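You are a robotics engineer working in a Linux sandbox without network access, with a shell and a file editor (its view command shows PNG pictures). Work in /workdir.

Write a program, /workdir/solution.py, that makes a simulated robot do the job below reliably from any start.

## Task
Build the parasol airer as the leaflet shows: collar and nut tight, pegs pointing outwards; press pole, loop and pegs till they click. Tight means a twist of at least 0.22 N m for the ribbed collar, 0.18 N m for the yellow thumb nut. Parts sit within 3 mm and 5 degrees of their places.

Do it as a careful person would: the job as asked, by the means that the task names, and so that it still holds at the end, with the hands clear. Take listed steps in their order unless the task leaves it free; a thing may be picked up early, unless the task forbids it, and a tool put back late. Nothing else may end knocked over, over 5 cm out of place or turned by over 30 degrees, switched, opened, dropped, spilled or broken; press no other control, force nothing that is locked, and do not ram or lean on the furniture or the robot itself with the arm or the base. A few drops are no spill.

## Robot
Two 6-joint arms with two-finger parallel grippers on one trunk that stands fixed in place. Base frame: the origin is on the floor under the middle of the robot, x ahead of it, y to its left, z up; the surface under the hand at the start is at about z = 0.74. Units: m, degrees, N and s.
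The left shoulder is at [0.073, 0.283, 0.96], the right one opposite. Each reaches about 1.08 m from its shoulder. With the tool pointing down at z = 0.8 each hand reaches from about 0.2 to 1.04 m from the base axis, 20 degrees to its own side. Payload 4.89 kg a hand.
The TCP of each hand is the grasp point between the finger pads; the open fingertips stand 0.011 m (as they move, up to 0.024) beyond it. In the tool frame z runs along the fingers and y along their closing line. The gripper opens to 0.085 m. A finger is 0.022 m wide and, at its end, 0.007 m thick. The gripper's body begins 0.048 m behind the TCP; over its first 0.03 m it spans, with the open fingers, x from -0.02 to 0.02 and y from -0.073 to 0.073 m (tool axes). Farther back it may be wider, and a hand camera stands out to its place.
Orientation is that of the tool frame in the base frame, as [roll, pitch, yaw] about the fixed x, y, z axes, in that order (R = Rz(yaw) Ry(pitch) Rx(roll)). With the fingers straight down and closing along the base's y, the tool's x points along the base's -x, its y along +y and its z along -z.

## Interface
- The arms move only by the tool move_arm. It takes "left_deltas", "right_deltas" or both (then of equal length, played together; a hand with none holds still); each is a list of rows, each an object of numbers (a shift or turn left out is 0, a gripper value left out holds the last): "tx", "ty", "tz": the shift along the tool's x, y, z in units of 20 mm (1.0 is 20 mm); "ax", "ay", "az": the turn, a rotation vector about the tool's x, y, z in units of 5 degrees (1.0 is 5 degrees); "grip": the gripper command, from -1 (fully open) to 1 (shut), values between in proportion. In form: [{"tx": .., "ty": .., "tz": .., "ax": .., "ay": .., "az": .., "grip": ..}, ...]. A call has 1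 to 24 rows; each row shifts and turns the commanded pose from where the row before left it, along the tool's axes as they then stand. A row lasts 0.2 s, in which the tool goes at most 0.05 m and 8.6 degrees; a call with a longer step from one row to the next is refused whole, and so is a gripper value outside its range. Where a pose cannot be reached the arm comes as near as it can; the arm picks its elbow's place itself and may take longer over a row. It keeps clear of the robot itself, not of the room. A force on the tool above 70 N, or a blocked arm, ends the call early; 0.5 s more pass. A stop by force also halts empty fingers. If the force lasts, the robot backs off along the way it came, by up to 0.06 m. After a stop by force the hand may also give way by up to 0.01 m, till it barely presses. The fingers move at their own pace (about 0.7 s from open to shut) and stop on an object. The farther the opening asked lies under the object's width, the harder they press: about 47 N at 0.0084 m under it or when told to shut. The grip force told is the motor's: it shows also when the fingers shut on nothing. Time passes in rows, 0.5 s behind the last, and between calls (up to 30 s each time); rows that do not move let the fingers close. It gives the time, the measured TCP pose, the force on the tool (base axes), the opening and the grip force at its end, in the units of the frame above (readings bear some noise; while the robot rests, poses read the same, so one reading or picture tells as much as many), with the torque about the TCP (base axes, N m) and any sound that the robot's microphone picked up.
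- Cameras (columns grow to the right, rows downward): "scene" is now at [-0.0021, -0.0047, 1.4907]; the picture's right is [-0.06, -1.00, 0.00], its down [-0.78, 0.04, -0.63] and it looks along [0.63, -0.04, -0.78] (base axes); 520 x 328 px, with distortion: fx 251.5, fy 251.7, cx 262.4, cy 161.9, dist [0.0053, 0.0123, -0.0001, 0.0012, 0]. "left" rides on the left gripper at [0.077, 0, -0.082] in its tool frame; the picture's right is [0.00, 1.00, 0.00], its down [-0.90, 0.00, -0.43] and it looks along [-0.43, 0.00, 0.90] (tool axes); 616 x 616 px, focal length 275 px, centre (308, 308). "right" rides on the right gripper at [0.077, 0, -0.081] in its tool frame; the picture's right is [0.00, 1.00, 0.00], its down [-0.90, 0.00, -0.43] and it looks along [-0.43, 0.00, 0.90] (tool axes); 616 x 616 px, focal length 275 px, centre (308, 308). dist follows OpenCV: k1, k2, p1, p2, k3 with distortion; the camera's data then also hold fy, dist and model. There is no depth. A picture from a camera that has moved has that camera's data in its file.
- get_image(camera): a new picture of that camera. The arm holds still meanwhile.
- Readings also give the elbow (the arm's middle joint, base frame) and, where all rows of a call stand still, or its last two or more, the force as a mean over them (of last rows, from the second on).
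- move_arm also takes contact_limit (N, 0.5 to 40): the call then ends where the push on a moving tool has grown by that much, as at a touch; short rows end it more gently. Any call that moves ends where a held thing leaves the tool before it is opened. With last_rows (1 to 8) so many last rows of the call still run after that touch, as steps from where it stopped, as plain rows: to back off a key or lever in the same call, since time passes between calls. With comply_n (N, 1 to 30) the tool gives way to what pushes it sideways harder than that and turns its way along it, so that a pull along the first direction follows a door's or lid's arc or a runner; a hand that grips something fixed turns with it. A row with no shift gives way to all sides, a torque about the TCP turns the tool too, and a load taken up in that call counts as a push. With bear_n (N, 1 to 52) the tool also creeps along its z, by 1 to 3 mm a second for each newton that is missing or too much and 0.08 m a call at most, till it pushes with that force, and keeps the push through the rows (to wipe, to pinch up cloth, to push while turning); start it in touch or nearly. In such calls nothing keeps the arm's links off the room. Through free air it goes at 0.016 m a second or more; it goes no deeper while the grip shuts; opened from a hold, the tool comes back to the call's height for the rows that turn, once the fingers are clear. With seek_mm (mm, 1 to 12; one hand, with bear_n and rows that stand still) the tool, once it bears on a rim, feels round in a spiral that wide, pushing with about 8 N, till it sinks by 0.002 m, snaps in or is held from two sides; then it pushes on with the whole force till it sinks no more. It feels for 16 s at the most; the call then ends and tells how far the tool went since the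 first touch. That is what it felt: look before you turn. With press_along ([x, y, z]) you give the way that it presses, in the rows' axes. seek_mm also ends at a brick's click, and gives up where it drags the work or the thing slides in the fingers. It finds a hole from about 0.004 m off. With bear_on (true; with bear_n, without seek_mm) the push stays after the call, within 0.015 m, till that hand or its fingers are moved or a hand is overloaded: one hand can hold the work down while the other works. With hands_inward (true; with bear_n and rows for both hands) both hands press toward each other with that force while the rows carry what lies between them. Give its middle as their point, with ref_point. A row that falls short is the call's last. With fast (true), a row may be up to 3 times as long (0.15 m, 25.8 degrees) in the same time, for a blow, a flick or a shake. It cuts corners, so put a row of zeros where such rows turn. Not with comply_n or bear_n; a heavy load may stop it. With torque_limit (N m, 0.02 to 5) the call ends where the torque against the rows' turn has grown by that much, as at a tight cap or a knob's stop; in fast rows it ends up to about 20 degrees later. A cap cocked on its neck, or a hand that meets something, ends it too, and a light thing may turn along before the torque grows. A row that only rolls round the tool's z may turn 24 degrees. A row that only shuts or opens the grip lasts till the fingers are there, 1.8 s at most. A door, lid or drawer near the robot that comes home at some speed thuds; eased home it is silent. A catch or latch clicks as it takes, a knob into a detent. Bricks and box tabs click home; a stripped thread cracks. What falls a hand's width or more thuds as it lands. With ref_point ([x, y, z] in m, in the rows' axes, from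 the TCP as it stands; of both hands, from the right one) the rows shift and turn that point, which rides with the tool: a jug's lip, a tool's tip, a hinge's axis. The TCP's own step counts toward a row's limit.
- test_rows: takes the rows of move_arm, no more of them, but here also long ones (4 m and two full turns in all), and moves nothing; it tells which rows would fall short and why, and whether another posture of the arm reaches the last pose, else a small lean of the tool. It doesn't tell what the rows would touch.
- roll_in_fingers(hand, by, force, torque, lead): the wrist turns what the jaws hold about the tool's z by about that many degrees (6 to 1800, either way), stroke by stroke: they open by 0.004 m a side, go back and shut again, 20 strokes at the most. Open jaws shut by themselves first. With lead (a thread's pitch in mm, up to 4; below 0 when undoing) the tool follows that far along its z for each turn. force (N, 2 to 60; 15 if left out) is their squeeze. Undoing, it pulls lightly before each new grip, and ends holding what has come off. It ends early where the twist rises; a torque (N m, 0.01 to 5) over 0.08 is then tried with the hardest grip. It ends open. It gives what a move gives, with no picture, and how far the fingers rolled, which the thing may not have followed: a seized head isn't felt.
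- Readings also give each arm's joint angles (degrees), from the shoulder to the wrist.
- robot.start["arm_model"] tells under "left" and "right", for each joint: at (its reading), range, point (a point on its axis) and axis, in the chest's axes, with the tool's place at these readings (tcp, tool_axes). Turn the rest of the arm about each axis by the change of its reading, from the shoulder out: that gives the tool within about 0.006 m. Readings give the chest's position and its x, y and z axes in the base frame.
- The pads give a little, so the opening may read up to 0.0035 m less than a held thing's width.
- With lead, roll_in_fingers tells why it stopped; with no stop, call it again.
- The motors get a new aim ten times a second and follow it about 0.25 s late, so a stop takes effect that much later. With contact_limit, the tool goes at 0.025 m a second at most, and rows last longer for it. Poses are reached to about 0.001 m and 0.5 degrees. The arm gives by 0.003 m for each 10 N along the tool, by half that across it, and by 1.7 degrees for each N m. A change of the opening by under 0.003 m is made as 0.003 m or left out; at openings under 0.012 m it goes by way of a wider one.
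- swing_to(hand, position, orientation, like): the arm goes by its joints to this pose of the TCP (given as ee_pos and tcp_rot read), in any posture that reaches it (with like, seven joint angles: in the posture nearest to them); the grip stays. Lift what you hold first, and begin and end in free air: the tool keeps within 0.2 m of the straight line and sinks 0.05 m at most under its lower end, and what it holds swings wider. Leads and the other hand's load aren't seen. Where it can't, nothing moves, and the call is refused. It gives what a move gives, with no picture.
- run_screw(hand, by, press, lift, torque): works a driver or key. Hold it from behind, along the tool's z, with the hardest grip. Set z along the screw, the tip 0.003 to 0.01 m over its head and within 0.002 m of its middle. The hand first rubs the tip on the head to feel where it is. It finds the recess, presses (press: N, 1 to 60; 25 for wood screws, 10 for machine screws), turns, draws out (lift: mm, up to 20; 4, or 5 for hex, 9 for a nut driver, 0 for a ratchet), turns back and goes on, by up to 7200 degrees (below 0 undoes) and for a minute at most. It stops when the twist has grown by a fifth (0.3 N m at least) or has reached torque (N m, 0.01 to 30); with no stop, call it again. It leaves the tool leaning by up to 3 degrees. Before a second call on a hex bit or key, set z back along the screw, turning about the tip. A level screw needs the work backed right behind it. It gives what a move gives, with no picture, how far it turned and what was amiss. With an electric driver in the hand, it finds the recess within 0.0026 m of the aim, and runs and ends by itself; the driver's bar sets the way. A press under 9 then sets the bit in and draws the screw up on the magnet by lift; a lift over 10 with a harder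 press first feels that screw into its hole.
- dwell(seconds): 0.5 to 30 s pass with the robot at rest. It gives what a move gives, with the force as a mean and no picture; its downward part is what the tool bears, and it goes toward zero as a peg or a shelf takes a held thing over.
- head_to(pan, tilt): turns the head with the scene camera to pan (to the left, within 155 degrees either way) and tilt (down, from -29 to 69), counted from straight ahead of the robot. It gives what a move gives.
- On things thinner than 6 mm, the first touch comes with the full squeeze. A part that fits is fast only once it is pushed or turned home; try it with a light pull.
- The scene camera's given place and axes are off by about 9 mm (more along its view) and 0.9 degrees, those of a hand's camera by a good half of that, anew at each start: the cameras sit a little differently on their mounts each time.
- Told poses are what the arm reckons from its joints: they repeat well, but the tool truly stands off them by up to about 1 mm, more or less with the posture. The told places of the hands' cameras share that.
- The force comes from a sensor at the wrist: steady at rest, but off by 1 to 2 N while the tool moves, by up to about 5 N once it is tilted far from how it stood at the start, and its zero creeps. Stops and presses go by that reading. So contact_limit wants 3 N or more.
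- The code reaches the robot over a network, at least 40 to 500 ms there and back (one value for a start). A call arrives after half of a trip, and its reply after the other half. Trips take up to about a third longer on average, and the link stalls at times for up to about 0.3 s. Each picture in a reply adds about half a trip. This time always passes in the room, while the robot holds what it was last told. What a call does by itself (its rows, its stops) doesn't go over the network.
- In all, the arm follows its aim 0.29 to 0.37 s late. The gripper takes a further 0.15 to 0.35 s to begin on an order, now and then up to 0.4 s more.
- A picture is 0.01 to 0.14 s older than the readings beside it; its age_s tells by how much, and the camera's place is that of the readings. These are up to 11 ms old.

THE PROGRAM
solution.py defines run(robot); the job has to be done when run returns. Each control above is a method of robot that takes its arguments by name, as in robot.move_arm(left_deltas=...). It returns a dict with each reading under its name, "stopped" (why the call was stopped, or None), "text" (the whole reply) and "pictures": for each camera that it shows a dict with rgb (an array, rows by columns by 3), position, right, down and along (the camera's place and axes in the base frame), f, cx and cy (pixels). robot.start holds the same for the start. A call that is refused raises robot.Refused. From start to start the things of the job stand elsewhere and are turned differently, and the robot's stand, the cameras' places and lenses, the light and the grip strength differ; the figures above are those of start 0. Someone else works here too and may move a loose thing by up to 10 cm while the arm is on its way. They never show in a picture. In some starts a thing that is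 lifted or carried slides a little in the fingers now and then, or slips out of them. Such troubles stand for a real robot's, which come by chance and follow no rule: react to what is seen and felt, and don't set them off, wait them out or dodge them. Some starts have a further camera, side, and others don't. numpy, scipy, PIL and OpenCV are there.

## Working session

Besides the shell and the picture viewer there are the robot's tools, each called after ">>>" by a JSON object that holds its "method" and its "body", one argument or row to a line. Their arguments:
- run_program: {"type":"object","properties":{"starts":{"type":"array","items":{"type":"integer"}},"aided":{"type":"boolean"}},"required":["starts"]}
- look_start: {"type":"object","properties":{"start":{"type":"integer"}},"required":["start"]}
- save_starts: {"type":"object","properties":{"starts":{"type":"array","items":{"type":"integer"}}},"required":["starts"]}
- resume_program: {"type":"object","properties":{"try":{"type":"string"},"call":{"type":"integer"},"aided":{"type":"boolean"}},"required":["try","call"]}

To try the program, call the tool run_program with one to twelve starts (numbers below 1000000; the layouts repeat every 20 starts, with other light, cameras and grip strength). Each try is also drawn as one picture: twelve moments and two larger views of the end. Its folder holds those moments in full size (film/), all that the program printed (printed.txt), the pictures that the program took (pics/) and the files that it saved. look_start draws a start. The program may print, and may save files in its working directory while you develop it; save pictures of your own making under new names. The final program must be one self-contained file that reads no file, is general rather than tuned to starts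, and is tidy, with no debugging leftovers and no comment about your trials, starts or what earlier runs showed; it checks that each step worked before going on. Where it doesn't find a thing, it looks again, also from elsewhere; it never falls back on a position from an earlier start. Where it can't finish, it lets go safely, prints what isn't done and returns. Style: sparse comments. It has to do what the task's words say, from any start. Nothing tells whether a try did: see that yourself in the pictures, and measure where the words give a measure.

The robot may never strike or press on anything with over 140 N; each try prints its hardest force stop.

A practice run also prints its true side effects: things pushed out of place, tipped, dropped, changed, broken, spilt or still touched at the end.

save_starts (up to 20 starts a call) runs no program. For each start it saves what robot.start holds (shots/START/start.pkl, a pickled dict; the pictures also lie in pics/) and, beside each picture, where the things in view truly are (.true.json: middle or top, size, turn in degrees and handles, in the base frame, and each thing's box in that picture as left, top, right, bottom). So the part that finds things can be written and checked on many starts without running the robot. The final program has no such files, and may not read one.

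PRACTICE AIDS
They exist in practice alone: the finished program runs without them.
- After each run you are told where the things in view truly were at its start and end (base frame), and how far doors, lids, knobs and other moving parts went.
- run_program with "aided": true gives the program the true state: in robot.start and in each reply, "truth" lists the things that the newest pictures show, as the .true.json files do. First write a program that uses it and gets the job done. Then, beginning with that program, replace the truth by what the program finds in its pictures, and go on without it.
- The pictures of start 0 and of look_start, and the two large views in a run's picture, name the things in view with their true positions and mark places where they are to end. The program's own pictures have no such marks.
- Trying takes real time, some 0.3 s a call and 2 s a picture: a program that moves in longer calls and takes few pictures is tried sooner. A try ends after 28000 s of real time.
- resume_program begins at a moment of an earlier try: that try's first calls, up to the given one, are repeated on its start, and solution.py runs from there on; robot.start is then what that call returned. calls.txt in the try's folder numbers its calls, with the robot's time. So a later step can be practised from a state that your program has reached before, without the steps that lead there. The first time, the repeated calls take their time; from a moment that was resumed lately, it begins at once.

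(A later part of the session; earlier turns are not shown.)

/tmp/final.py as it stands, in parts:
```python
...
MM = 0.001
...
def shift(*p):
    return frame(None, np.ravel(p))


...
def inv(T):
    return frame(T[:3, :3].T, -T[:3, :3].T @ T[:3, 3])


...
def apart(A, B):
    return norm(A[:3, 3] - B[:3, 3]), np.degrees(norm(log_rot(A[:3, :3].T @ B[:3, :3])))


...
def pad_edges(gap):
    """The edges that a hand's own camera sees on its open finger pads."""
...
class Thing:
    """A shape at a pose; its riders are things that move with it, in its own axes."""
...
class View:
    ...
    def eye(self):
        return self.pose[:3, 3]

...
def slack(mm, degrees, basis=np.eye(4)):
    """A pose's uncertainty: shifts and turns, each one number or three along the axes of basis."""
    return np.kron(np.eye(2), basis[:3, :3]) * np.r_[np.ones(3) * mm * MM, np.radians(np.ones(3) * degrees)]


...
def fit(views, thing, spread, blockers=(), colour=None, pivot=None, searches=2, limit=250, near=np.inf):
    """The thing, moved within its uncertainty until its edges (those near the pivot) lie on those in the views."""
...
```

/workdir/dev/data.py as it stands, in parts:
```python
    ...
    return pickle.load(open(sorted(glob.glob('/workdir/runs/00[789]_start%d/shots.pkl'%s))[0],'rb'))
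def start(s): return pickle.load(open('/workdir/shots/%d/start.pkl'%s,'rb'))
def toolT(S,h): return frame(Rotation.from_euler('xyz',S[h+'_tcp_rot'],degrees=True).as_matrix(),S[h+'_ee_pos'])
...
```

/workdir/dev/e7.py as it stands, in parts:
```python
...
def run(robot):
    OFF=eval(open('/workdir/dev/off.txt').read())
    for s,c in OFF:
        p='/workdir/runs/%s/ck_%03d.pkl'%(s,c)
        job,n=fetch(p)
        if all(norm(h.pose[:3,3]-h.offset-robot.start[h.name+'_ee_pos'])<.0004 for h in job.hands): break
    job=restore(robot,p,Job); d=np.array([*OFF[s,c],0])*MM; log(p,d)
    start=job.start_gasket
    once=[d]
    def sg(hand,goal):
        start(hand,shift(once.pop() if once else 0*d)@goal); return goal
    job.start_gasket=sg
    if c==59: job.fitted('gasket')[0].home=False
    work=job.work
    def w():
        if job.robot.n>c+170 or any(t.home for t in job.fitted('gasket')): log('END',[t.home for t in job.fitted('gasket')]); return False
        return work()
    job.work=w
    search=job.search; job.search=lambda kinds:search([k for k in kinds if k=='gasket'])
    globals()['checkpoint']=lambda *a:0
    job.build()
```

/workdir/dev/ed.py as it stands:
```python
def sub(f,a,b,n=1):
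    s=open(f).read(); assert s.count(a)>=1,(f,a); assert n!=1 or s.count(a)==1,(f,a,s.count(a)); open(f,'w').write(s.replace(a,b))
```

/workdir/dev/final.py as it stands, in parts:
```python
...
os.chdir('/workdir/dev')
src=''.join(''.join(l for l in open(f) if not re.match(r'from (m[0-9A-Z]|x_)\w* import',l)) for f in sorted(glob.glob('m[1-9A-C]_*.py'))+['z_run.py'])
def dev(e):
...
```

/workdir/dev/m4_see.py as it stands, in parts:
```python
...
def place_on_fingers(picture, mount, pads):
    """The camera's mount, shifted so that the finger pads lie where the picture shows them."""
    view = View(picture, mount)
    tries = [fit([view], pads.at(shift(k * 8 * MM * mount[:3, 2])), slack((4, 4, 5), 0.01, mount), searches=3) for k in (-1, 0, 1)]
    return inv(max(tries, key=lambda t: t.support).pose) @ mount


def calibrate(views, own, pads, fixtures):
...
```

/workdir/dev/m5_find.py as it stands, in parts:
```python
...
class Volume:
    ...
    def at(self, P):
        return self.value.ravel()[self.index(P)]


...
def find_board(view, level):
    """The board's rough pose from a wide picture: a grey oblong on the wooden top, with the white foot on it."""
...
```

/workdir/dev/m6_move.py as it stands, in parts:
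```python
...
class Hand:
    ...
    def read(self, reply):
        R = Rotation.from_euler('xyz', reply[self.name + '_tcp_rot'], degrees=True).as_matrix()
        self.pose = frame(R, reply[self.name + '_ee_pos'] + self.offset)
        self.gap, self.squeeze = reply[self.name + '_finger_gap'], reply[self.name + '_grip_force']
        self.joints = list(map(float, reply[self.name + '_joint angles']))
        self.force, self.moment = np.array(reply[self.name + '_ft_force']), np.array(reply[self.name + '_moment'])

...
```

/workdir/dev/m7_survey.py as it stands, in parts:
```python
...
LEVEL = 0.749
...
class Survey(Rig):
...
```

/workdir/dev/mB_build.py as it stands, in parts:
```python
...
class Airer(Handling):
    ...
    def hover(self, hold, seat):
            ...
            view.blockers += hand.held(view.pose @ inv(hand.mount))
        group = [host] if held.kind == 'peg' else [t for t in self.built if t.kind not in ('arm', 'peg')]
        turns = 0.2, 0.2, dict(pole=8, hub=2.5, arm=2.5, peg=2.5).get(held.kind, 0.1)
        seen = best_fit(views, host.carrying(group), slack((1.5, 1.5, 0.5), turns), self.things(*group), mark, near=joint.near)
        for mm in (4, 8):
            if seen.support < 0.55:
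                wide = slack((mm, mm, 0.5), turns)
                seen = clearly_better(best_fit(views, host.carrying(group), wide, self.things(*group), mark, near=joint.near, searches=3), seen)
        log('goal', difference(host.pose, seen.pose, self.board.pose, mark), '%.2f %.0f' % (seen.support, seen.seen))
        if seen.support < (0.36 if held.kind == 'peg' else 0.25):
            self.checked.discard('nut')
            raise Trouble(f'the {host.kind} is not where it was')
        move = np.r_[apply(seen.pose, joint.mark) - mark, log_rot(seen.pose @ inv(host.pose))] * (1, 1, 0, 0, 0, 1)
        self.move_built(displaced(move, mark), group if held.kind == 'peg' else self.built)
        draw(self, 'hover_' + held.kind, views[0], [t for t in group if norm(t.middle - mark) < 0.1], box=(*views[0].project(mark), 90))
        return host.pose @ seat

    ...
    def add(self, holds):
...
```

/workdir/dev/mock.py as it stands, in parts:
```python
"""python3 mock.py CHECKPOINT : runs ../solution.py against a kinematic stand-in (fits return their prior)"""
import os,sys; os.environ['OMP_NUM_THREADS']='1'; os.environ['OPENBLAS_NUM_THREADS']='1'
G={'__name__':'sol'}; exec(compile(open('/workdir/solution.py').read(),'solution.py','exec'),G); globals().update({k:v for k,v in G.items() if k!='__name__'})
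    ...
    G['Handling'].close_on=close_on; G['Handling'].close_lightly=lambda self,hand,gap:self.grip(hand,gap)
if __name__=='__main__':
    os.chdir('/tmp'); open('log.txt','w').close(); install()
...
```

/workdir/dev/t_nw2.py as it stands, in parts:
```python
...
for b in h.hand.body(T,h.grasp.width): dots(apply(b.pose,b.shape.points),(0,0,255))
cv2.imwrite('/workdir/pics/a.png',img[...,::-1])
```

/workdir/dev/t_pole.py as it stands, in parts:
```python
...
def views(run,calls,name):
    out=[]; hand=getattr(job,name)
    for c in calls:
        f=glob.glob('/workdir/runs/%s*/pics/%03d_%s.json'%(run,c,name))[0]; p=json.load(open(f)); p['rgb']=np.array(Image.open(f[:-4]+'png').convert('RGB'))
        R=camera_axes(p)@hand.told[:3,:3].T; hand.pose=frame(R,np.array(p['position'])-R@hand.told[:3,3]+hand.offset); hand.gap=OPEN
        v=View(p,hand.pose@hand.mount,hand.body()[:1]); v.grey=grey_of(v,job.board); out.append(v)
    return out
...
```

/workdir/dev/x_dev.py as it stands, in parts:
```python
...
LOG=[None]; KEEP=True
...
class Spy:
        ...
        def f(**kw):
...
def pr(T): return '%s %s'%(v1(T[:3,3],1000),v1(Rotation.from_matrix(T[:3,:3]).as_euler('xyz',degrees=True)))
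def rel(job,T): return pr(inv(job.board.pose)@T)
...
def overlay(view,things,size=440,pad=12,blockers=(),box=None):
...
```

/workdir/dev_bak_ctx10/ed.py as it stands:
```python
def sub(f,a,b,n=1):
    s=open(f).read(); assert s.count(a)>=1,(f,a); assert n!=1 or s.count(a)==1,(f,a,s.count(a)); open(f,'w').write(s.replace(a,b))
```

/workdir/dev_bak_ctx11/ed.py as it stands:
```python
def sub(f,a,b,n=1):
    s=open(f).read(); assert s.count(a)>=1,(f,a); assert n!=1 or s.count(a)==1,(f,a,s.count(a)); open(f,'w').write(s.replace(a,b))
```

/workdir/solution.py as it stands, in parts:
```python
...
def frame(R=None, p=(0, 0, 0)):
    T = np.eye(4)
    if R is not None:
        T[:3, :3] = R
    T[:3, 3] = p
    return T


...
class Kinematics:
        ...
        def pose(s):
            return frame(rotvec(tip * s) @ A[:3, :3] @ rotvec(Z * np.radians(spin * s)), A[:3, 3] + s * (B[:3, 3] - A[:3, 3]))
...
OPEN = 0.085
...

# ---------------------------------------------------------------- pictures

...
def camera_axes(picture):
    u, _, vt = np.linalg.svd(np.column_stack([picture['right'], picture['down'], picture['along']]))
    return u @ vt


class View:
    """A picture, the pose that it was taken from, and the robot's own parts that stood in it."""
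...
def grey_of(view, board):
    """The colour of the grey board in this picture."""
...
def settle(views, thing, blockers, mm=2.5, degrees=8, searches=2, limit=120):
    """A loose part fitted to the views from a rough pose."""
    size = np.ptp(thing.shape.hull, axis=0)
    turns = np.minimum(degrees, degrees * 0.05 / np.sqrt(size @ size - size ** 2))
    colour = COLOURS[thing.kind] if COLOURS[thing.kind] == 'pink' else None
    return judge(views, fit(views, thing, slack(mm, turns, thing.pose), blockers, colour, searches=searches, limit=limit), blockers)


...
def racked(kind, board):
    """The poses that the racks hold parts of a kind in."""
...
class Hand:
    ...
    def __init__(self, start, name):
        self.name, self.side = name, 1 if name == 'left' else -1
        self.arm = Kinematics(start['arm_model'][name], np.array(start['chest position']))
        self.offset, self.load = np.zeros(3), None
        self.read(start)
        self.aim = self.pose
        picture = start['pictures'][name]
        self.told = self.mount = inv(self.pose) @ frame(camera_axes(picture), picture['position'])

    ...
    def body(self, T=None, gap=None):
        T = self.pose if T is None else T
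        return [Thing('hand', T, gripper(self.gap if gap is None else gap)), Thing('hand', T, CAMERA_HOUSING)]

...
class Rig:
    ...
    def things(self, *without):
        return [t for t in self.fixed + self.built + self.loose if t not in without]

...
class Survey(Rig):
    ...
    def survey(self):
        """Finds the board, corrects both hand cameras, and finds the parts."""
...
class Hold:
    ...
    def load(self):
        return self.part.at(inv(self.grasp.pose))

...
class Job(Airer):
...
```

```bash
cd /workdir/dev; cp ../solution.py /tmp/sol_tidy.py; cmp ../solution.py ../solution_048.py; cat > t_replay.py <<'E'
# offline replay of a run's survey from its pictures (builds from the modules, leaves solution.py alone)
import os,sys,glob,re,json,pickle; os.environ['OMP_NUM_THREADS']='1'; os.environ['OPENBLAS_NUM_THREADS']='1'
os.chdir('/workdir/dev')
src=''.join(''.join(l for l in open(f) if not re.match(r'from (m[0-9A-Z]|x_)\w* import',l)) for f in sorted(glob.glob('m[1-9A-C]_*.py'))+['x_dev.py'])
exec(compile(src,'all','exec'),globals())
from PIL import Image
LOG[0]=sys.stdout
def pic(f):
    p=json.load(open(f)); p['rgb']=np.array(Image.open(f[:-4]+'png').convert('RGB')); return p
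def montage(ims,path='/workdir/pics/a.png',cols=4):
    h,w=ims[0].shape[:2]; ims=list(ims)+[np.zeros_like(ims[0])]*(-len(ims)%cols if len(ims)>cols else 0); cols=min(cols,len(ims))
    cv2.imwrite(path,np.vstack([np.hstack(ims[k:k+cols]) for k in range(0,len(ims),cols)])[...,::-1])
class Fake:
    class Refused(Exception): pass
def view_of(job,f):
    hand=job.left if 'left' in os.path.basename(f) else job.right; p=pic(f)
    R=camera_axes(p)@hand.told[:3,:3].T; hand.pose=hand.aim=frame(R,np.array(p['position'])-R@hand.told[:3,3]+hand.offset); hand.gap=OPEN
    v=View(p,hand.pose@hand.mount,hand.body()[:1]); v.picture=p; v.name=os.path.basename(f)
    if job.board: v.grey=grey_of(v,job.board)
    return v
def replay(run,layout=None):
    d=glob.glob('/workdir/runs/%s*'%run)[0]; s=int(d.split('start')[1])
    r=Fake(); r.start=pickle.load(open('/workdir/shots/%d/start.pkl'%(s%20),'rb'))
    r.start['pictures']={n:pic(d+'/pics/000_%s.json'%n) for n in('scene','left','right')}
    job=Job(r); files={n:sorted(glob.glob(d+'/pics/*_%s.json'%n))[1:] for n in('left','right')}
    job.play=lambda *a,**k:None; job.track=lambda *a,**k:[]
    job.all=[]
    def snap(hand):
        v=view_of(job,files[hand.name].pop(0)); job.all.append(v); return v
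    job.snap=snap; job.survey(); job.files=files; job.dir=d
    return job
if __name__=='__main__':
    job=replay(sys.argv[1])
    for t in job.loose: print(t.kind,rel(job,t.pose),'%.2f'%t.merit)
    for t in racked('pole',job.board):
        s=settle(job.all,t,[o for o in job.things() if o.kind!='pole'],1,3); print('racked',rel(job,s.pose),s.merit,s.support,s.seen)
E
python3 t_replay.py 049_start108; cat x_dev.py | head -70
```

```text
import pickle,os,time,traceback
np.set_printoptions(precision=2,suppress=True,linewidth=170)
cv2.setNumThreads(1)
LOG=[None]; KEEP=True
def log(*a):
    if LOG[0] is None: LOG[0]=open('log.txt','a')
    print(*a,file=LOG[0],flush=True)
def v1(v,k=1,n=1): return '('+' '.join('%.*f'%(n,x*k) for x in v)+')'
class Spy:
    """counts calls and logs replies"""
    def __init__(s,robot,n=0): s.r=robot; s.start=robot.start; s.Refused=robot.Refused; s.n=n; s.job=None; s.last=robot.start
    def __getattr__(s,name):
        def f(**kw):
            try: r=getattr(s.r,name)(**kw)
            except s.Refused as e:
                log('REFUSED',name,e); raise
            s.n+=1
            if name=='get_image' and 'heard' in r['text']: log('PICTURE HEARD',r['text'][-60:])
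            if name not in('get_image','test_rows'):
                s.last=r
                o=' '.join('%s=%s'%(k,np.round(v,3) if not isinstance(v,(str,bool)) else v) for k,v in kw.items() if not k.endswith('_deltas') and k not in('hand','fast')); hs=[k[:-7] for k in kw if k.endswith('_deltas')] or [kw.get('hand')]
                out=''
                for h in hs:
                    if h and s.job:
                        H=getattr(s.job,h); T=frame(Rotation.from_euler('xyz',r[h+'_tcp_rot'],degrees=True).as_matrix(),r[h+'_ee_pos']+H.offset)
                        O=s.job.board.pose[:3,3] if s.job.board else 0
                        out+=' %s p%s e%s %.1f F%s M%s g%.1f/%.0f'%(h[0].upper(),v1(T[:3,3]-O,1000),v1((T-H.aim)[:3,3],1000),apart(T,H.aim)[1],v1(r[h+'_ft_force'],1,0),v1(r[h+'_moment'],1,2),r[h+'_finger_gap']*1000,r[h+'_grip_force'])
                extra=[l.replace('the force on the tool changed by as much as was asked; the commanded pose now lies on the row\'s line, as far along as the tool got','TOUCH').replace('stopped in ','') for l in r['text'].split('\n') if l.strip() and not l.startswith(('t:','left_','right_','chest','head pan')) and 'joints allow' not in l]
                log('#%d t%.0f %s %s%s %s'%(s.n,r['t'],name if name!='move_arm' else 'n%d'%len(kw[hs[0]+'_deltas']),o,out,' | '.join(extra)))
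            return r
        return f
def pr(T): return '%s %s'%(v1(T[:3,3],1000),v1(Rotation.from_matrix(T[:3,:3]).as_euler('xyz',degrees=True)))
def rel(job,T): return pr(inv(job.board.pose)@T)
class Pick(pickle.Pickler):
    def persistent_id(s,o):
        if type(o).__name__=='Shape':
            for k,v in SHAPES.items():
                if v is o: return ('S',k)
            for k,v in GRIPPERS.items():
                if v is o: return ('G',k)
            if o is CAMERA_HOUSING: return ('C',0)
        if isinstance(o,Spy): return ('R',0)
        if isinstance(o,type) and o.__name__ in globals() and globals()[o.__name__] is o and o.__name__[0].isupper() and o.__name__ not in('Rotation',): return ('T',o.__name__)
    def reducer_override(s,o):
        if type(o).__name__=='View': o.maps={}
        return NotImplemented
class Unpick(pickle.Unpickler):
    def persistent_load(s,p): return dict(S=lambda k:SHAPES[k],G=lambda k:gripper(k*MM),C=lambda k:CAMERA_HOUSING,R=lambda k:None,T=lambda k:globals().get(k,Survey))[p[0]](p[1])
def checkpoint(job,name):
    G=[t.grasps for t in job.loose]
    for t in job.loose: t.grasps=None
    with open('ck_%s.pkl'%name,'wb') as f: Pick(f).dump((job,job.robot.n))
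    for t,g in zip(job.loose,G): t.grasps=g
    log('== checkpoint',name,'call',job.robot.n)
def restore(robot,path,cls=None):
    job,n=Unpick(open(path,'rb')).load()
    if cls: job.__class__=cls
    upgrade(job)
    job.robot=Spy(robot,n); job.robot.job=job
    for h in job.hands:
        p=h.pose; h.read(robot.start)
        if apart(p,h.pose)[0]>.001: log('restored',h.name,(h.pose-p)[:3,3]*1000)
    return job
def upgrade(job):
    job.__dict__.setdefault('cleared',[])
    for k,v in dict(asides=0,troubled=False,checked=set(),clicked=False,spot=None,failed=[],random=np.random.default_rng(0)).items(): job.__dict__.setdefault(k,v)
    for t in job.things()+[job.board]+[h.load for h in job.hands if h.load]:
        for k,v in dict(riders=(),merit=.5,covered={},home=True).items(): t.__dict__.setdefault(k,v)
        t.grasps=None; t.shape=SHAPES[t.kind]
def fresh(robot,cls):Traceback (most recent call last):
  File "/workdir/dev/t_replay.py", line 33, in <module>
    job=replay(sys.argv[1])
  File "/workdir/dev/t_replay.py", line 30, in replay
    job.snap=snap; job.survey(); job.files=files; job.dir=d
                   ~~~~~~~~~~^^
  File "all", line 1378, in survey
  File "all", line 1373, in look_round
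AttributeError: 'Fake' object has no attribute 'get_image'
```

>>> {"method": "save_starts", "body": {
  "starts": [108]
}}

```text
shots/108: start.pkl, pics/000_scene.true.json, pics/000_right.true.json, pics/000_left.true.json
```

```bash
cd /workdir/dev; python3 - <<'E'
from ed import sub
sub('t_replay.py',"'/workdir/shots/%d/start.pkl'%(s%20)","'/workdir/shots/%d/start.pkl'%s")
E
time python3 t_replay.py 049_start108; python3 -c "
import json
for t in json.load(open('/workdir/shots/108/pics/000_scene.true.json')): print(str(t)[:200])" | head -20
```

```text
time_s
thingsTraceback (most recent call last):
  File "/workdir/dev/t_replay.py", line 33, in <module>
    job=replay(sys.argv[1])
  File "/workdir/dev/t_replay.py", line 30, in replay
    job.snap=snap; job.survey(); job.files=files; job.dir=d
                   ~~~~~~~~~~^^
  File "all", line 1378, in survey
  File "all", line 1373, in look_round
AttributeError: 'Fake' object has no attribute 'get_image'

real	0m2.618s
user	0m2.416s
sys	0m0.147s
```

```bash
cd /workdir/dev; cat > t.py <<'E'
exec(open('t_replay.py').read().split("if __name__")[0])
d='/workdir/runs/049_start108'
st=pickle.load(open('/workdir/shots/108/start.pkl','rb'))
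print(st['left_ee_pos'],st['pictures']['left']['position'],pic(d+'/pics/000_left.json')['position'])
print(sorted(os.listdir(d+'/pics'))[:60:2])
for f in sorted(glob.glob(d+'/pics/0[012]*.json')): p=json.load(open(f)); print(os.path.basename(f),p['position'])
p=pic(d+'/pics/000_scene.json'); print(pr(find_board(View(p, frame(camera_axes(p), p['position'])), LEVEL)[1]))
for t in json.load(open('/workdir/shots/108/pics/000_scene.true.json'))['things']: print(str(t)[:170])
E
python3 t.py
```

```text
[0.5974, 0.4012, 1.051] [0.52 0.4  1.13] [0.5202, 0.4002, 1.1327]
['000_left.json', '000_right.json', '000_scene.json', '002_left.json', '003_right.json', '005_left.json', '006_right.json', '009_left.json', '010_right.json', '012_left.json', '013_right.json', '016_left.json', '017_right.json', '019_left.json', '020_right.json', '024_left.json', '026_left.json', '029_left.json', '031_left.json', '034_left.json', '038_left.json', '040_left.json', '043_left.json', '045_left.json', '048_left.json', '052_right.json', '054_right.json', '056_right.json', '059_right.json', '061_right.json']
000_left.json [0.5202, 0.4002, 1.1327]
000_right.json [0.4555, -0.1758, 1.1566]
000_scene.json [0.0021, 0.0024, 1.4965]
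002_left.json [0.6883, 0.2447, 1.0682]
003_right.json [0.6884, -0.2151, 1.0682]
005_left.json [0.667, 0.3892, 1.0318]
006_right.json [0.6669, -0.0701, 1.0318]
009_left.json [0.8195, 0.3233, 1.0364]
010_right.json [0.8199, -0.1344, 1.0366]
012_left.json [0.5446, 0.2447, 1.0262]
013_right.json [0.5446, -0.2148, 1.0262]
016_left.json [0.665, 0.0992, 1.0314]
017_right.json [0.6656, -0.3602, 1.0316]
019_left.json [0.8182, 0.1625, 1.0364]
020_right.json [0.8198, -0.2958, 1.0363]
024_left.json [0.6845, 0.2583, 0.9967]
026_left.json [0.5864, 0.3321, 0.9636]
029_left.json [0.7236, 0.3762, 0.968]
(735.0 15.0 749.0) (0.0 0.0 0.0)
{'name': 'drip dish', 'centre': [0.77, -0.285, 0.758], 'size': [0.144, 0.143, 0.019], 'yaw': -90.0, 'tilt': 0, 'foot_top_z': [0.749, 0.768], 'box': [309, 138, 340, 161]}
{'name': 'dish gasket', 'centre': [0.635, -0.335, 0.761], 'size': [0.058, 0.057, 0.005], 'yaw': -90.0, 'tilt': 0, 'foot_top_z': [0.759, 0.764], 'box': [334, 165, 348, 176
{'name': 'slotted hub', 'centre': [0.616, -0.149, 0.76], 'size': [0.058, 0.058, 0.022], 'yaw': 20.0, 'tilt': 0, 'foot_top_z': [0.749, 0.771], 'box': [292, 167, 305, 181]}
{'name': 'airer arm', 'centre': [0.775, 0.372, 0.77], 'size': [0.12, 0.014, 0.04], 'yaw': 0.0, 'tilt': 0, 'foot_top_z': [0.75, 0.79], 'box': [183, 135, 192, 155]}
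{'name': 'airer arm', 'centre': [0.775, 0.335, 0.77], 'size': [0.12, 0.014, 0.04], 'yaw': 0.0, 'tilt': 0, 'foot_top_z': [0.75, 0.79], 'box': [191, 135, 199, 155]}
{'name': 'airer arm', 'centre': [0.552, 0.281, 0.755], 'size': [0.12, 0.014, 0.04], 'yaw': -79.0, 'tilt': 90, 'foot_top_z': [0.747, 0.763], 'box': [182, 181, 211, 190]}
{'name': 'airer arm', 'centre': [0.671, 0.365, 0.758], 'size': [0.12, 0.014, 0.04], 'yaw': 88.0, 'tilt': 12, 'foot_top_z': [0.726, 0.79], 'box': [171, 162, 198, 165]}
{'name': 'airer arm', 'centre': [0.775, 0.224, 0.77], 'size': [0.12, 0.014, 0.04], 'yaw': 0.0, 'tilt': 0, 'foot_top_z': [0.75, 0.79], 'box': [215, 135, 221, 155]}
{'name': 'airer arm', 'centre': [0.759, 0.107, 0.755], 'size': [0.12, 0.014, 0.04], 'yaw': 1.0, 'tilt': 90, 'foot_top_z': [0.747, 0.763], 'box': [237, 142, 247, 160]}
{'name': 'clamp disc', 'centre': [0.567, -0.24, 0.761], 'size': [0.058, 0.057, 0.009], 'yaw': -90.0, 'tilt': 0, 'foot_top_z': [0.757, 0.766], 'box': [314, 177, 329, 189]}
{'name': 'ribbed collar', 'centre': [0.64, -0.245, 0.757], 'size': [0.059, 0.058, 0.016], 'yaw': -90.0, 'tilt': 0, 'foot_top_z': [0.749, 0.765], 'box': [313, 164, 327, 17
{'name': 'six-sided pole', 'centre': [0.57, 0.007, 0.769], 'size': [0.027, 0.027, 0.206], 'yaw': 97.0, 'tilt': 90, 'foot_top_z': [0.755, 0.782], 'box': [238, 177, 288, 18
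{'name': 'clip-on peg', 'centre': [0.825, 0.288, 0.761], 'size': [0.033, 0.022, 0.076], 'yaw': 1.0, 'tilt': 81, 'foot_top_z': [0.74, 0.781], 'box': [200, 137, 215, 141]}
{'name': 'clip-on peg', 'centre': [0.603, 0.328, 0.754], 'size': [0.033, 0.022, 0.076], 'yaw': -7.0, 'tilt': 82, 'foot_top_z': [0.73, 0.777], 'box': [185, 172, 197, 180]}
{'name': 'clip-on peg', 'centre': [0.763, 0.281, 0.756], 'size': [0.033, 0.022, 0.076], 'yaw': -164.0, 'tilt': 81, 'foot_top_z': [0.74, 0.773], 'box': [198, 146, 215, 152
{'name': 'clip-on peg', 'centre': [0.688, 0.261, 0.756], 'size': [0.033, 0.022, 0.076], 'yaw': -173.0, 'tilt': 81, 'foot_top_z': [0.74, 0.773], 'box': [199, 157, 216, 165
```

```bash
cd /workdir/dev; cat > t.py <<'E'
exec(open('t_replay.py').read().split("if __name__")[0])
oc=Survey.correct
def c(self,hand,views,rough):
    r=oc(self,hand,views,rough); print(hand.name,[v.name for v in views],pr(rough),pr(r),pr(inv(hand.told)@hand.mount)); return r
Survey.correct=c
try: replay('049_start108')
except Exception as e: print(e)
E
python3 t.py; sed -n 70,120p x_dev.py
```

```text
left ['002_left.json', '005_left.json', '009_left.json', '012_left.json', '016_left.json', '019_left.json'] (735.0 15.0 749.0) (0.0 0.0 0.0) (738.7 5.9 755.0) (-0.0 -0.0 -0.8) (8.7 -4.5 -9.1) (-0.2 -0.2 0.5)
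right ['003_right.json', '006_right.json', '010_right.json', '013_right.json', '017_right.json', '020_right.json'] (735.0 15.0 749.0) (0.0 0.0 0.0) (735.2 8.9 748.2) (0.0 -0.0 0.0) (-0.1 3.5 5.5) (-0.1 0.1 -0.2)
'Fake' object has no attribute 'get_image'
def fresh(robot,cls):
    spy=Spy(robot); job=cls(spy); spy.job=job; return job
def keep(name,obj):
    with open(name+'.pkl','wb') as f: Pick(f).dump(obj)
def fetch(path): return Unpick(open(path,'rb')).load()
def overlay(view,things,size=440,pad=12,blockers=(),box=None):
    pts=[]
    for t in things:
        eye=apply(inv(t.pose),view.eye); P,_,_=t.shape.contour(eye); P=apply(t.pose,P[~t.shape.hides(P,eye)])
        P=P[view.shows(P,[b for b in [*things,*blockers] if b is not t])]; pts.append(view.project(P))
    A=np.vstack(pts+[np.zeros((0,2))])
    if box is None and not len(A): box=(308,308,308)
    if box is None: c=(A.min(0)+A.max(0))/2; r=(A.max(0)-A.min(0)).max()/2+pad
    else: c,r=np.array(box[:2]),box[2]
    k=size/(2*r)
    im=cv2.warpAffine(view.rgb,np.array([[k,0,size/2-k*c[0]],[0,k,size/2-k*c[1]]]),(size,size),flags=cv2.INTER_CUBIC)
    for i,uv in enumerate(pts):
        for p in (uv-c)*k+size/2: cv2.circle(im,(int(round(p[0])),int(round(p[1]))),1 if k>2.0 else 0,[(0,220,0),(255,0,0),(0,0,255),(200,0,200),(0,160,160),(255,128,0)][i%6],-1)
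    return np.ascontiguousarray(im[::-1,::-1])
def draw(job,name,view,things,**kw):
    im=overlay(view,things,**kw); name='%03d_%s'%(job.robot.n,name)
    cv2.putText(im,name,(3,14),0,.5,(255,255,0),2); cv2.putText(im,name,(3,14),0,.5,(0,0,0),1)
    cv2.imwrite('o_%s.jpg'%name,im[...,::-1])
    if KEEP: view.picture=None; keep('v_'+name,(view,things,job.things(),[h.pose for h in job.hands],[h.load for h in job.hands]))
def guarded(f):
    def run(robot):
        try: f(robot)
        except Exception as e:
            log(traceback.format_exc()[-900:]); print('EXC',repr(e)[:100])
    return run

def difference(a, b, basis, point):
    C = frame(basis[:3, :3], point)
    return pr(inv(C) @ b @ inv(a) @ C)
```

```bash
cd /workdir/dev; cat > t.py <<'E'
exec(open('t_replay.py').read().split("if __name__")[0])
oc=Survey.correct; ims=[]
def c(self,hand,views,rough):
    pads = Thing('pads', np.eye(4), pad_edges(hand.gap))
    mean = dict(views[0].picture, rgb=np.uint8(np.mean([v.rgb for v in views], 0)))
    view = View(mean, hand.mount)
    for k in (-2,-1,0,1,2):
        t=fit([view], pads.at(shift(k * 8 * MM * hand.mount[:3, 2])), slack((4, 4, 5), 0.01, hand.mount), searches=3)
        print(k,pr(inv(hand.mount)@inv(t.pose)@hand.mount),'%.2f %.0f'%(t.support,t.seen))
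    r=oc(self,hand,views,rough); print(hand.name,pr(r),pr(inv(hand.told)@hand.mount))
    ims.append(overlay(View(mean,hand.mount),[pads],size=600,box=(308,420,200)))
    ims.append(overlay(views[0],[Thing(k,r) for k in('foot','racks','board')],size=600,box=(308,308,308)))
    return r
Survey.correct=c
try: replay('049_start108')
except Exception as e: print(e)
montage(ims,cols=2)
E
python3 t.py
```

```text
-2 (-3.1 2.7 25.5) (0.0 -0.0 0.0) 0.41 84
-1 (-3.2 7.4 15.5) (0.0 -0.0 -0.0) 0.32 79
0 (7.7 -4.6 -8.7) (-0.0 -0.0 -0.0) 0.39 78
1 (7.7 -3.3 -11.4) (-0.0 -0.0 0.0) 0.34 76
2 (-5.5 -2.9 -17.6) (-0.0 -0.0 0.0) 0.23 75
left (738.7 5.9 755.0) (-0.0 -0.0 -0.8) (8.7 -4.5 -9.1) (-0.2 -0.2 0.5)
-2 (0.3 3.7 5.4) (-0.0 -0.0 -0.0) 0.82 78
-1 (0.3 3.7 5.4) (-0.0 -0.0 -0.0) 0.82 78
0 (0.3 3.7 5.4) (-0.0 -0.0 -0.0) 0.82 78
1 (0.3 3.7 5.4) (-0.0 -0.0 -0.0) 0.82 78
2 (-5.9 -1.4 -11.9) (-0.0 -0.0 0.0) 0.31 75
right (735.2 8.9 748.2) (0.0 -0.0 0.0) (-0.1 3.5 5.5) (-0.1 0.1 -0.2)
'Fake' object has no attribute 'get_image'
```

View /workdir/pics/a.png

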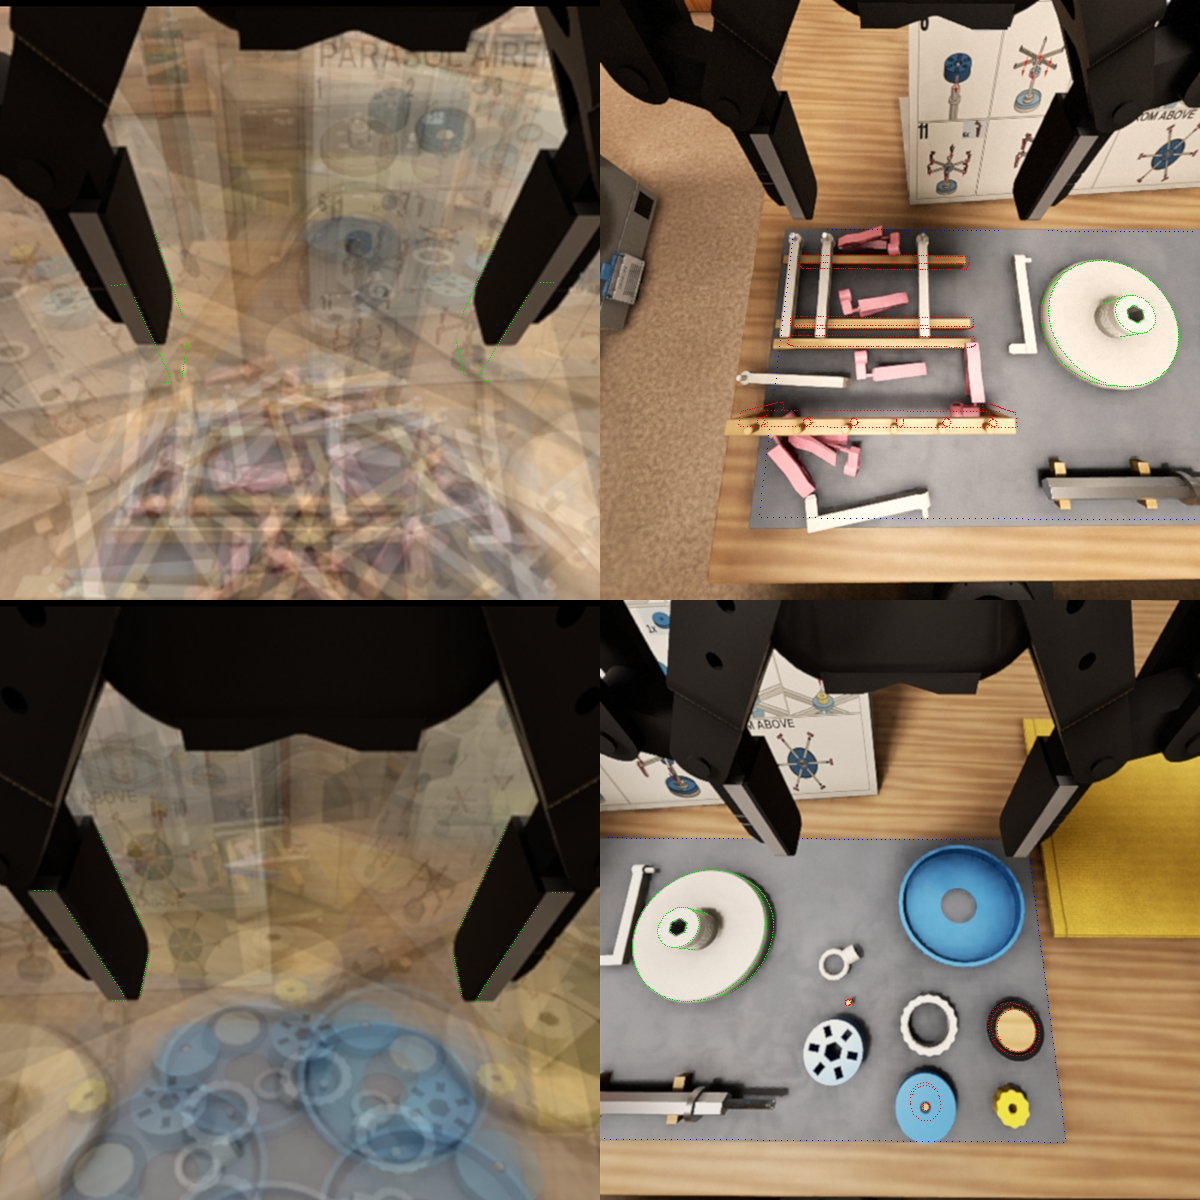

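```bash
cd /workdir/dev; python3 - <<'E'
from ed import sub
sub('m4_see.py','''    view = View(picture, mount)
    tries = [fit([view], pads.at(shift(k * 8 * MM * mount[:3, 2])), slack((4, 4, 5), 0.01, mount), searches=3) for k in (-1, 0, 1)]
    return inv(max(tries, key=lambda t: t.support).pose) @ mount
''','''    view = View(picture, mount)
    tries = [fit([view], pads.at(shift(7 * MM * mount[:3, :3] @ k)), slack((4, 4, 5), 0.01, mount), searches=3)
             for k in itertools.product(range(-2, 3), range(-2, 3), range(-3, 4))]
    return inv(max(tries, key=lambda t: t.support).pose) @ mount
''')
E
cat > t_pads.py <<'E'
exec(open('t_replay.py').read().split("if __name__")[0])
st=pickle.load(open('/workdir/shots/108/start.pkl','rb')); seen=set()
for d in sorted(glob.glob('/workdir/runs/0[2-4]*_start*'))[::-1]:
    s=d.split('start')[1]
    if s in seen or not os.path.exists(d+'/pics/002_left.json') or not os.path.exists(d+'/pics/003_right.json'): continue
    seen.add(s); out=os.path.basename(d)
    for n in('left','right'):
        hand=Hand(st,n); ps=[pic(f) for f in sorted(glob.glob(d+'/pics/*_%s.json'%n))[1:7]]
        pads = Thing('pads', np.eye(4), pad_edges(OPEN)); mean=dict(ps[0],rgb=np.uint8(np.mean([p['rgb'] for p in ps],0))); mount=hand.mount; view=View(mean,mount)
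        t0=time.time()
        old=max([fit([view], pads.at(shift(k * 8 * MM * mount[:3, 2])), slack((4, 4, 5), 0.01, mount), searches=3) for k in (-1, 0, 1)],key=lambda t:t.support)
        tries=[fit([view], pads.at(shift(7 * MM * mount[:3, :3] @ k)), slack((4, 4, 5), 0.01, mount), searches=3) for k in itertools.product(range(-2, 3), range(-2, 3), range(-3, 4))]
        new=max(tries,key=lambda t:t.support); hits=sum(apart(t.pose,new.pose)[0]<.001 for t in tries); second=max([t.support for t in tries if apart(t.pose,new.pose)[0]>.002]+[0])
        out+=' | %s %.2f/%.2f 2nd %.2f d%.1f h%d %.0fs'%(v1((inv(mount)@inv(new.pose)@mount)[:3,3],1000,0),new.support,old.support,second,1000*apart(old.pose,new.pose)[0],hits,time.time()-t0)
    print(out,flush=True)
E
timeout 500 python3 t_pads.py
```

```text
049_start110 | (1 2 -8) 0.85/0.84 2nd 0.57 d0.1 h38 3s | (1 -2 7) 0.84/0.84 2nd 0.57 d0.0 h34 3s
049_start109 | (3 0 10) 0.87/0.87 2nd 0.64 d0.0 h37 3s | (-3 -4 -2) 0.85/0.85 2nd 0.45 d0.0 h50 3s
049_start108 | (8 -11 4) 0.79/0.39 2nd 0.56 d14.5 h31 3s | (0 4 5) 0.82/0.82 2nd 0.45 d0.0 h48 3s
049_start107 | (-3 -1 -5) 0.80/0.79 2nd 0.49 d0.0 h40 3s | (2 0 5) 0.88/0.88 2nd 0.57 d0.0 h48 3s
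048_start134 | (-1 0 4) 0.81/0.81 2nd 0.42 d0.0 h49 3s | (2 6 2) 0.87/0.87 2nd 0.51 d0.0 h45 3s
048_start106 | (3 6 12) 0.83/0.83 2nd 0.43 d0.0 h33 3s | (-5 1 -3) 0.86/0.86 2nd 0.51 d0.0 h46 3s
046_start119 | (1 2 4) 0.88/0.88 2nd 0.62 d0.0 h45 3s | (3 3 -6) 0.83/0.83 2nd 0.42 d0.1 h43 3s
046_start114 | (-3 5 11) 0.75/0.74 2nd 0.51 d0.1 h32 3s | (1 1 15) 0.69/0.69 2nd 0.42 d0.0 h31 3s
046_start104 | (4 3 13) 0.87/0.87 2nd 0.65 d0.0 h43 3s | (-1 -1 -7) 0.83/0.83 2nd 0.58 d0.2 h39 3s
046_start101 | (-2 4 -4) 0.74/0.74 2nd 0.73 d0.0 h25 3s | (-1 1 -1) 0.78/0.78 2nd 0.49 d0.1 h46 3s
045_start98 | (-1 -1 -5) 0.84/0.84 2nd 0.44 d0.0 h44 3s | (2 -3 -3) 0.74/0.74 2nd 0.47 d0.0 h43 3s
045_start95 | (3 1 10) 0.75/0.75 2nd 0.59 d0.0 h35 3s | (1 6 4) 0.79/0.79 2nd 0.51 d0.0 h46 3s
045_start93 | (4 -2 9) 0.74/0.73 2nd 0.52 d0.1 h33 3s | (-6 2 -0) 0.75/0.75 2nd 0.58 d0.0 h18 3s
045_start92 | (2 -1 -10) 0.90/0.90 2nd 0.48 d0.0 h39 3s | (-3 -1 4) 0.78/0.78 2nd 0.53 d0.1 h40 3s
045_start86 | (7 4 3) 0.76/0.75 2nd 0.43 d1.3 h21 3s | (-2 -6 -8) 0.79/0.79 2nd 0.55 d0.1 h40 3s
045_start84 | (-2 2 -8) 0.75/0.74 2nd 0.48 d0.1 h43 3s | (-1 -1 5) 0.83/0.83 2nd 0.58 d0.0 h47 3s
045_start83 | (1 -3 10) 0.80/0.79 2nd 0.58 d0.1 h27 3s | (2 1 3) 0.82/0.82 2nd 0.56 d0.1 h39 3s
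045_start81 | (2 -1 3) 0.81/0.81 2nd 0.49 d0.0 h45 3s | (1 -2 2) 0.79/0.79 2nd 0.40 d0.0 h51 3s
030_start79 | (3 2 -8) 0.80/0.79 2nd 0.60 d0.1 h32 3s | (-3 7 -2) 0.76/0.76 2nd 0.50 d0.0 h40 3s
030_start77 | (0 -2 8) 0.76/0.76 2nd 0.61 d0.1 h41 3s | (0 -1 6) 0.78/0.78 2nd 0.63 d0.1 h41 3s
030_start74 | (7 -0 -10) 0.83/0.83 2nd 0.46 d0.0 h37 3s | (1 7 -7) 0.86/0.86 2nd 0.52 d0.0 h44 3s
030_start68 | (7 -3 2) 0.81/0.81 2nd 0.45 d0.1 h38 3s | (-0 -1 11) 0.85/0.85 2nd 0.49 d0.0 h34 3s
030_start65 | (-2 4 -0) 0.76/0.76 2nd 0.50 d0.2 h40 3s | (3 3 3) 0.81/0.81 2nd 0.49 d0.0 h46 3s
030_start63 | (2 2 2) 0.74/0.74 2nd 0.52 d0.0 h42 3s | (-1 -3 -6) 0.67/0.67 2nd 0.43 d0.0 h39 3s
030_start62 | (-1 -3 -7) 0.85/0.84 2nd 0.48 d0.0 h38 3s | (-4 -2 5) 0.86/0.86 2nd 0.51 d0.0 h51 3s
030_start60 | (3 -3 -3) 0.88/0.88 2nd 0.60 d0.0 h42 3s | (1 2 0) 0.82/0.82 2nd 0.42 d0.0 h45 3s
029_start58 | (-3 2 -3) 0.84/0.84 2nd 0.47 d0.0 h40 3s | (-1 0 10) 0.78/0.78 2nd 0.51 d0.1 h43 2s
029_start56 | (-3 -2 -1) 0.87/0.87 2nd 0.48 d0.0 h40 2s | (-2 -3 -3) 0.74/0.74 2nd 0.56 d0.0 h45 3s
029_start55 | (0 -4 2) 0.81/0.81 2nd 0.47 d0.0 h41 3s | (-5 4 -10) 0.70/0.69 2nd 0.69 d2.3 h28 3s
029_start54 | (-2 5 -3) 0.72/0.71 2nd 0.41 d0.0 h49 3s | (1 -2 1) 0.87/0.87 2nd 0.47 d0.0 h48 3s
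029_start51 | (-3 -0 -3) 0.86/0.86 2nd 0.45 d0.0 h42 3s | (-1 6 -5) 0.88/0.88 2nd 0.48 d0.0 h40 2s
029_start48 | (-2 -2 -2) 0.81/0.80 2nd 0.63 d0.0 h47 2s | (2 7 7) 0.84/0.84 2nd 0.41 d0.0 h51 2s
029_start47 | (4 -0 4) 0.77/0.77 2nd 0.46 d0.0 h39 2s | (3 2 3) 0.80/0.80 2nd 0.46 d0.0 h51 2s
029_start46 | (-3 0 -4) 0.83/0.82 2nd 0.61 d0.1 h35 2s | (3 3 -3) 0.70/0.70 2nd 0.42 d0.1 h43 2s
028_start53 | (0 -2 10) 0.76/0.76 2nd 0.58 d1.1 h10 2s | (4 -7 0) 0.88/0.88 2nd 0.52 d0.0 h40 2s
028_start44 | (-2 3 -1) 0.73/0.73 2nd 0.40 d0.0 h42 2s | (4 1 12) 0.77/0.77 2nd 0.54 d0.0 h36 2s
028_start42 | (6 -1 -3) 0.85/0.85 2nd 0.54 d0.0 h45 2s | (2 1 3) 0.68/0.68 2nd 0.37 d0.0 h46 2s
028_start41 | (1 -3 7) 0.87/0.87 2nd 0.44 d0.0 h37 2s | (-2 0 -4) 0.86/0.86 2nd 0.52 d0.0 h43 2s
024_start33 | (5 -1 -1) 0.86/0.85 2nd 0.42 d0.0 h45 2s | (-1 -3 -5) 0.78/0.78 2nd 0.46 d0.2 h39 2s
024_start32 | (-2 -4 -6) 0.78/0.78 2nd 0.55 d0.7 h46 2s | (1 3 7) 0.86/0.86 2nd 0.44 d0.0 h45 2s
024_start30 | (3 -4 6) 0.81/0.81 2nd 0.54 d0.0 h36 2s | (1 1 6) 0.74/0.73 2nd 0.42 d1.2 h24 2s
024_start24 | (6 -7 5) 0.83/0.83 2nd 0.50 d0.0 h37 2s | (1 -2 -5) 0.83/0.83 2nd 0.47 d0.1 h36 2s
023_start29 | (5 1 6) 0.86/0.86 2nd 0.58 d0.0 h48 2s | (-0 2 5) 0.81/0.81 2nd 0.49 d0.0 h46 2s
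023_start25 | (5 6 3) 0.80/0.80 2nd 0.43 d0.0 h51 2s | (2 5 -11) 0.85/0.85 2nd 0.48 d0.1 h44 2s
023_start23 | (1 2 2) 0.81/0.81 2nd 0.46 d0.1 h38 2s | (-3 1 -3) 0.74/0.74 2nd 0.40 d0.0 h45 2s
023_start20 | (3 -7 2) 0.77/0.77 2nd 0.55 d0.0 h26 2s | (-1 0 3) 0.74/0.74 2nd 0.41 d0.1 h55 2s
```

```bash
cd /workdir; cd dev; grep -n -A7 'def place_on_fingers' m4_see.py; time python3 t_replay.py 049_start108
```

```text
219:def place_on_fingers(picture, mount, pads):
220-    """The camera's mount, shifted so that the finger pads lie where the picture shows them."""
221-    view = View(picture, mount)
222-    tries = [fit([view], pads.at(shift(7 * MM * mount[:3, :3] @ k)), slack((4, 4, 5), 0.01, mount), searches=3)
223-             for k in itertools.product(range(-2, 3), range(-2, 3), range(-3, 4))]
224-    return inv(max(tries, key=lambda t: t.support).pose) @ mount
225-
226-
peg (-147.6 294.5 6.7) (80.7 -31.3 -7.1) 0.52
peg (-39.7 275.9 16.6) (81.1 0.7 -173.2) 0.52
peg (30.1 296.5 16.5) (81.0 -0.5 -163.1) 0.51
peg (83.1 252.0 22.0) (81.0 15.7 1.1) 0.44
peg (-88.8 181.0 13.7) (100.4 -2.3 -87.9) 0.45
peg (-108.1 348.3 16.4) (80.0 -0.8 124.7) 0.40
arm (-15.4 213.2 18.8) (-0.7 -0.0 -0.1) 0.65
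arm (-15.1 360.8 18.6) (0.8 -0.0 -0.0) 0.58
arm (-15.2 324.0 18.9) (0.7 0.0 -0.1) 0.57
arm (-31.3 97.7 5.0) (85.4 -0.6 0.8) 0.55
arm (-190.5 324.8 4.9) (87.6 -1.0 -79.4) 0.54
arm (-66.0 299.8 18.7) (1.9 11.7 87.7) 0.62
dish (35.1 -294.3 0.0) (-0.0 -0.0 -94.7) 0.56
hub (-119.0 -158.2 0.0) (-0.0 -0.0 -40.3) 0.53
disc (-167.6 -249.2 7.5) (-0.0 0.0 -0.0) 0.49
nut (-169.7 -334.0 0.0) (0.0 -0.0 -162.3) 0.46
gasket (-99.7 -344.0 10.0) (-0.0 0.0 -0.0) 0.53
collar (-94.9 -254.2 0.0) (-0.0 -0.0 -67.1) 0.54
loop (-20.1 -175.0 10.9) (-97.5 -2.0 30.2) 0.64
pole (-164.6 100.1 20.3) (90.0 -28.4 0.1) 0.46
racked (-164.5 100.1 20.0) (89.9 -29.5 0.1) 0.45351849078926876 0.5299643156124567 1501.6246127011732
real	0m34.905s
user	0m33.554s
sys	0m0.621s
```

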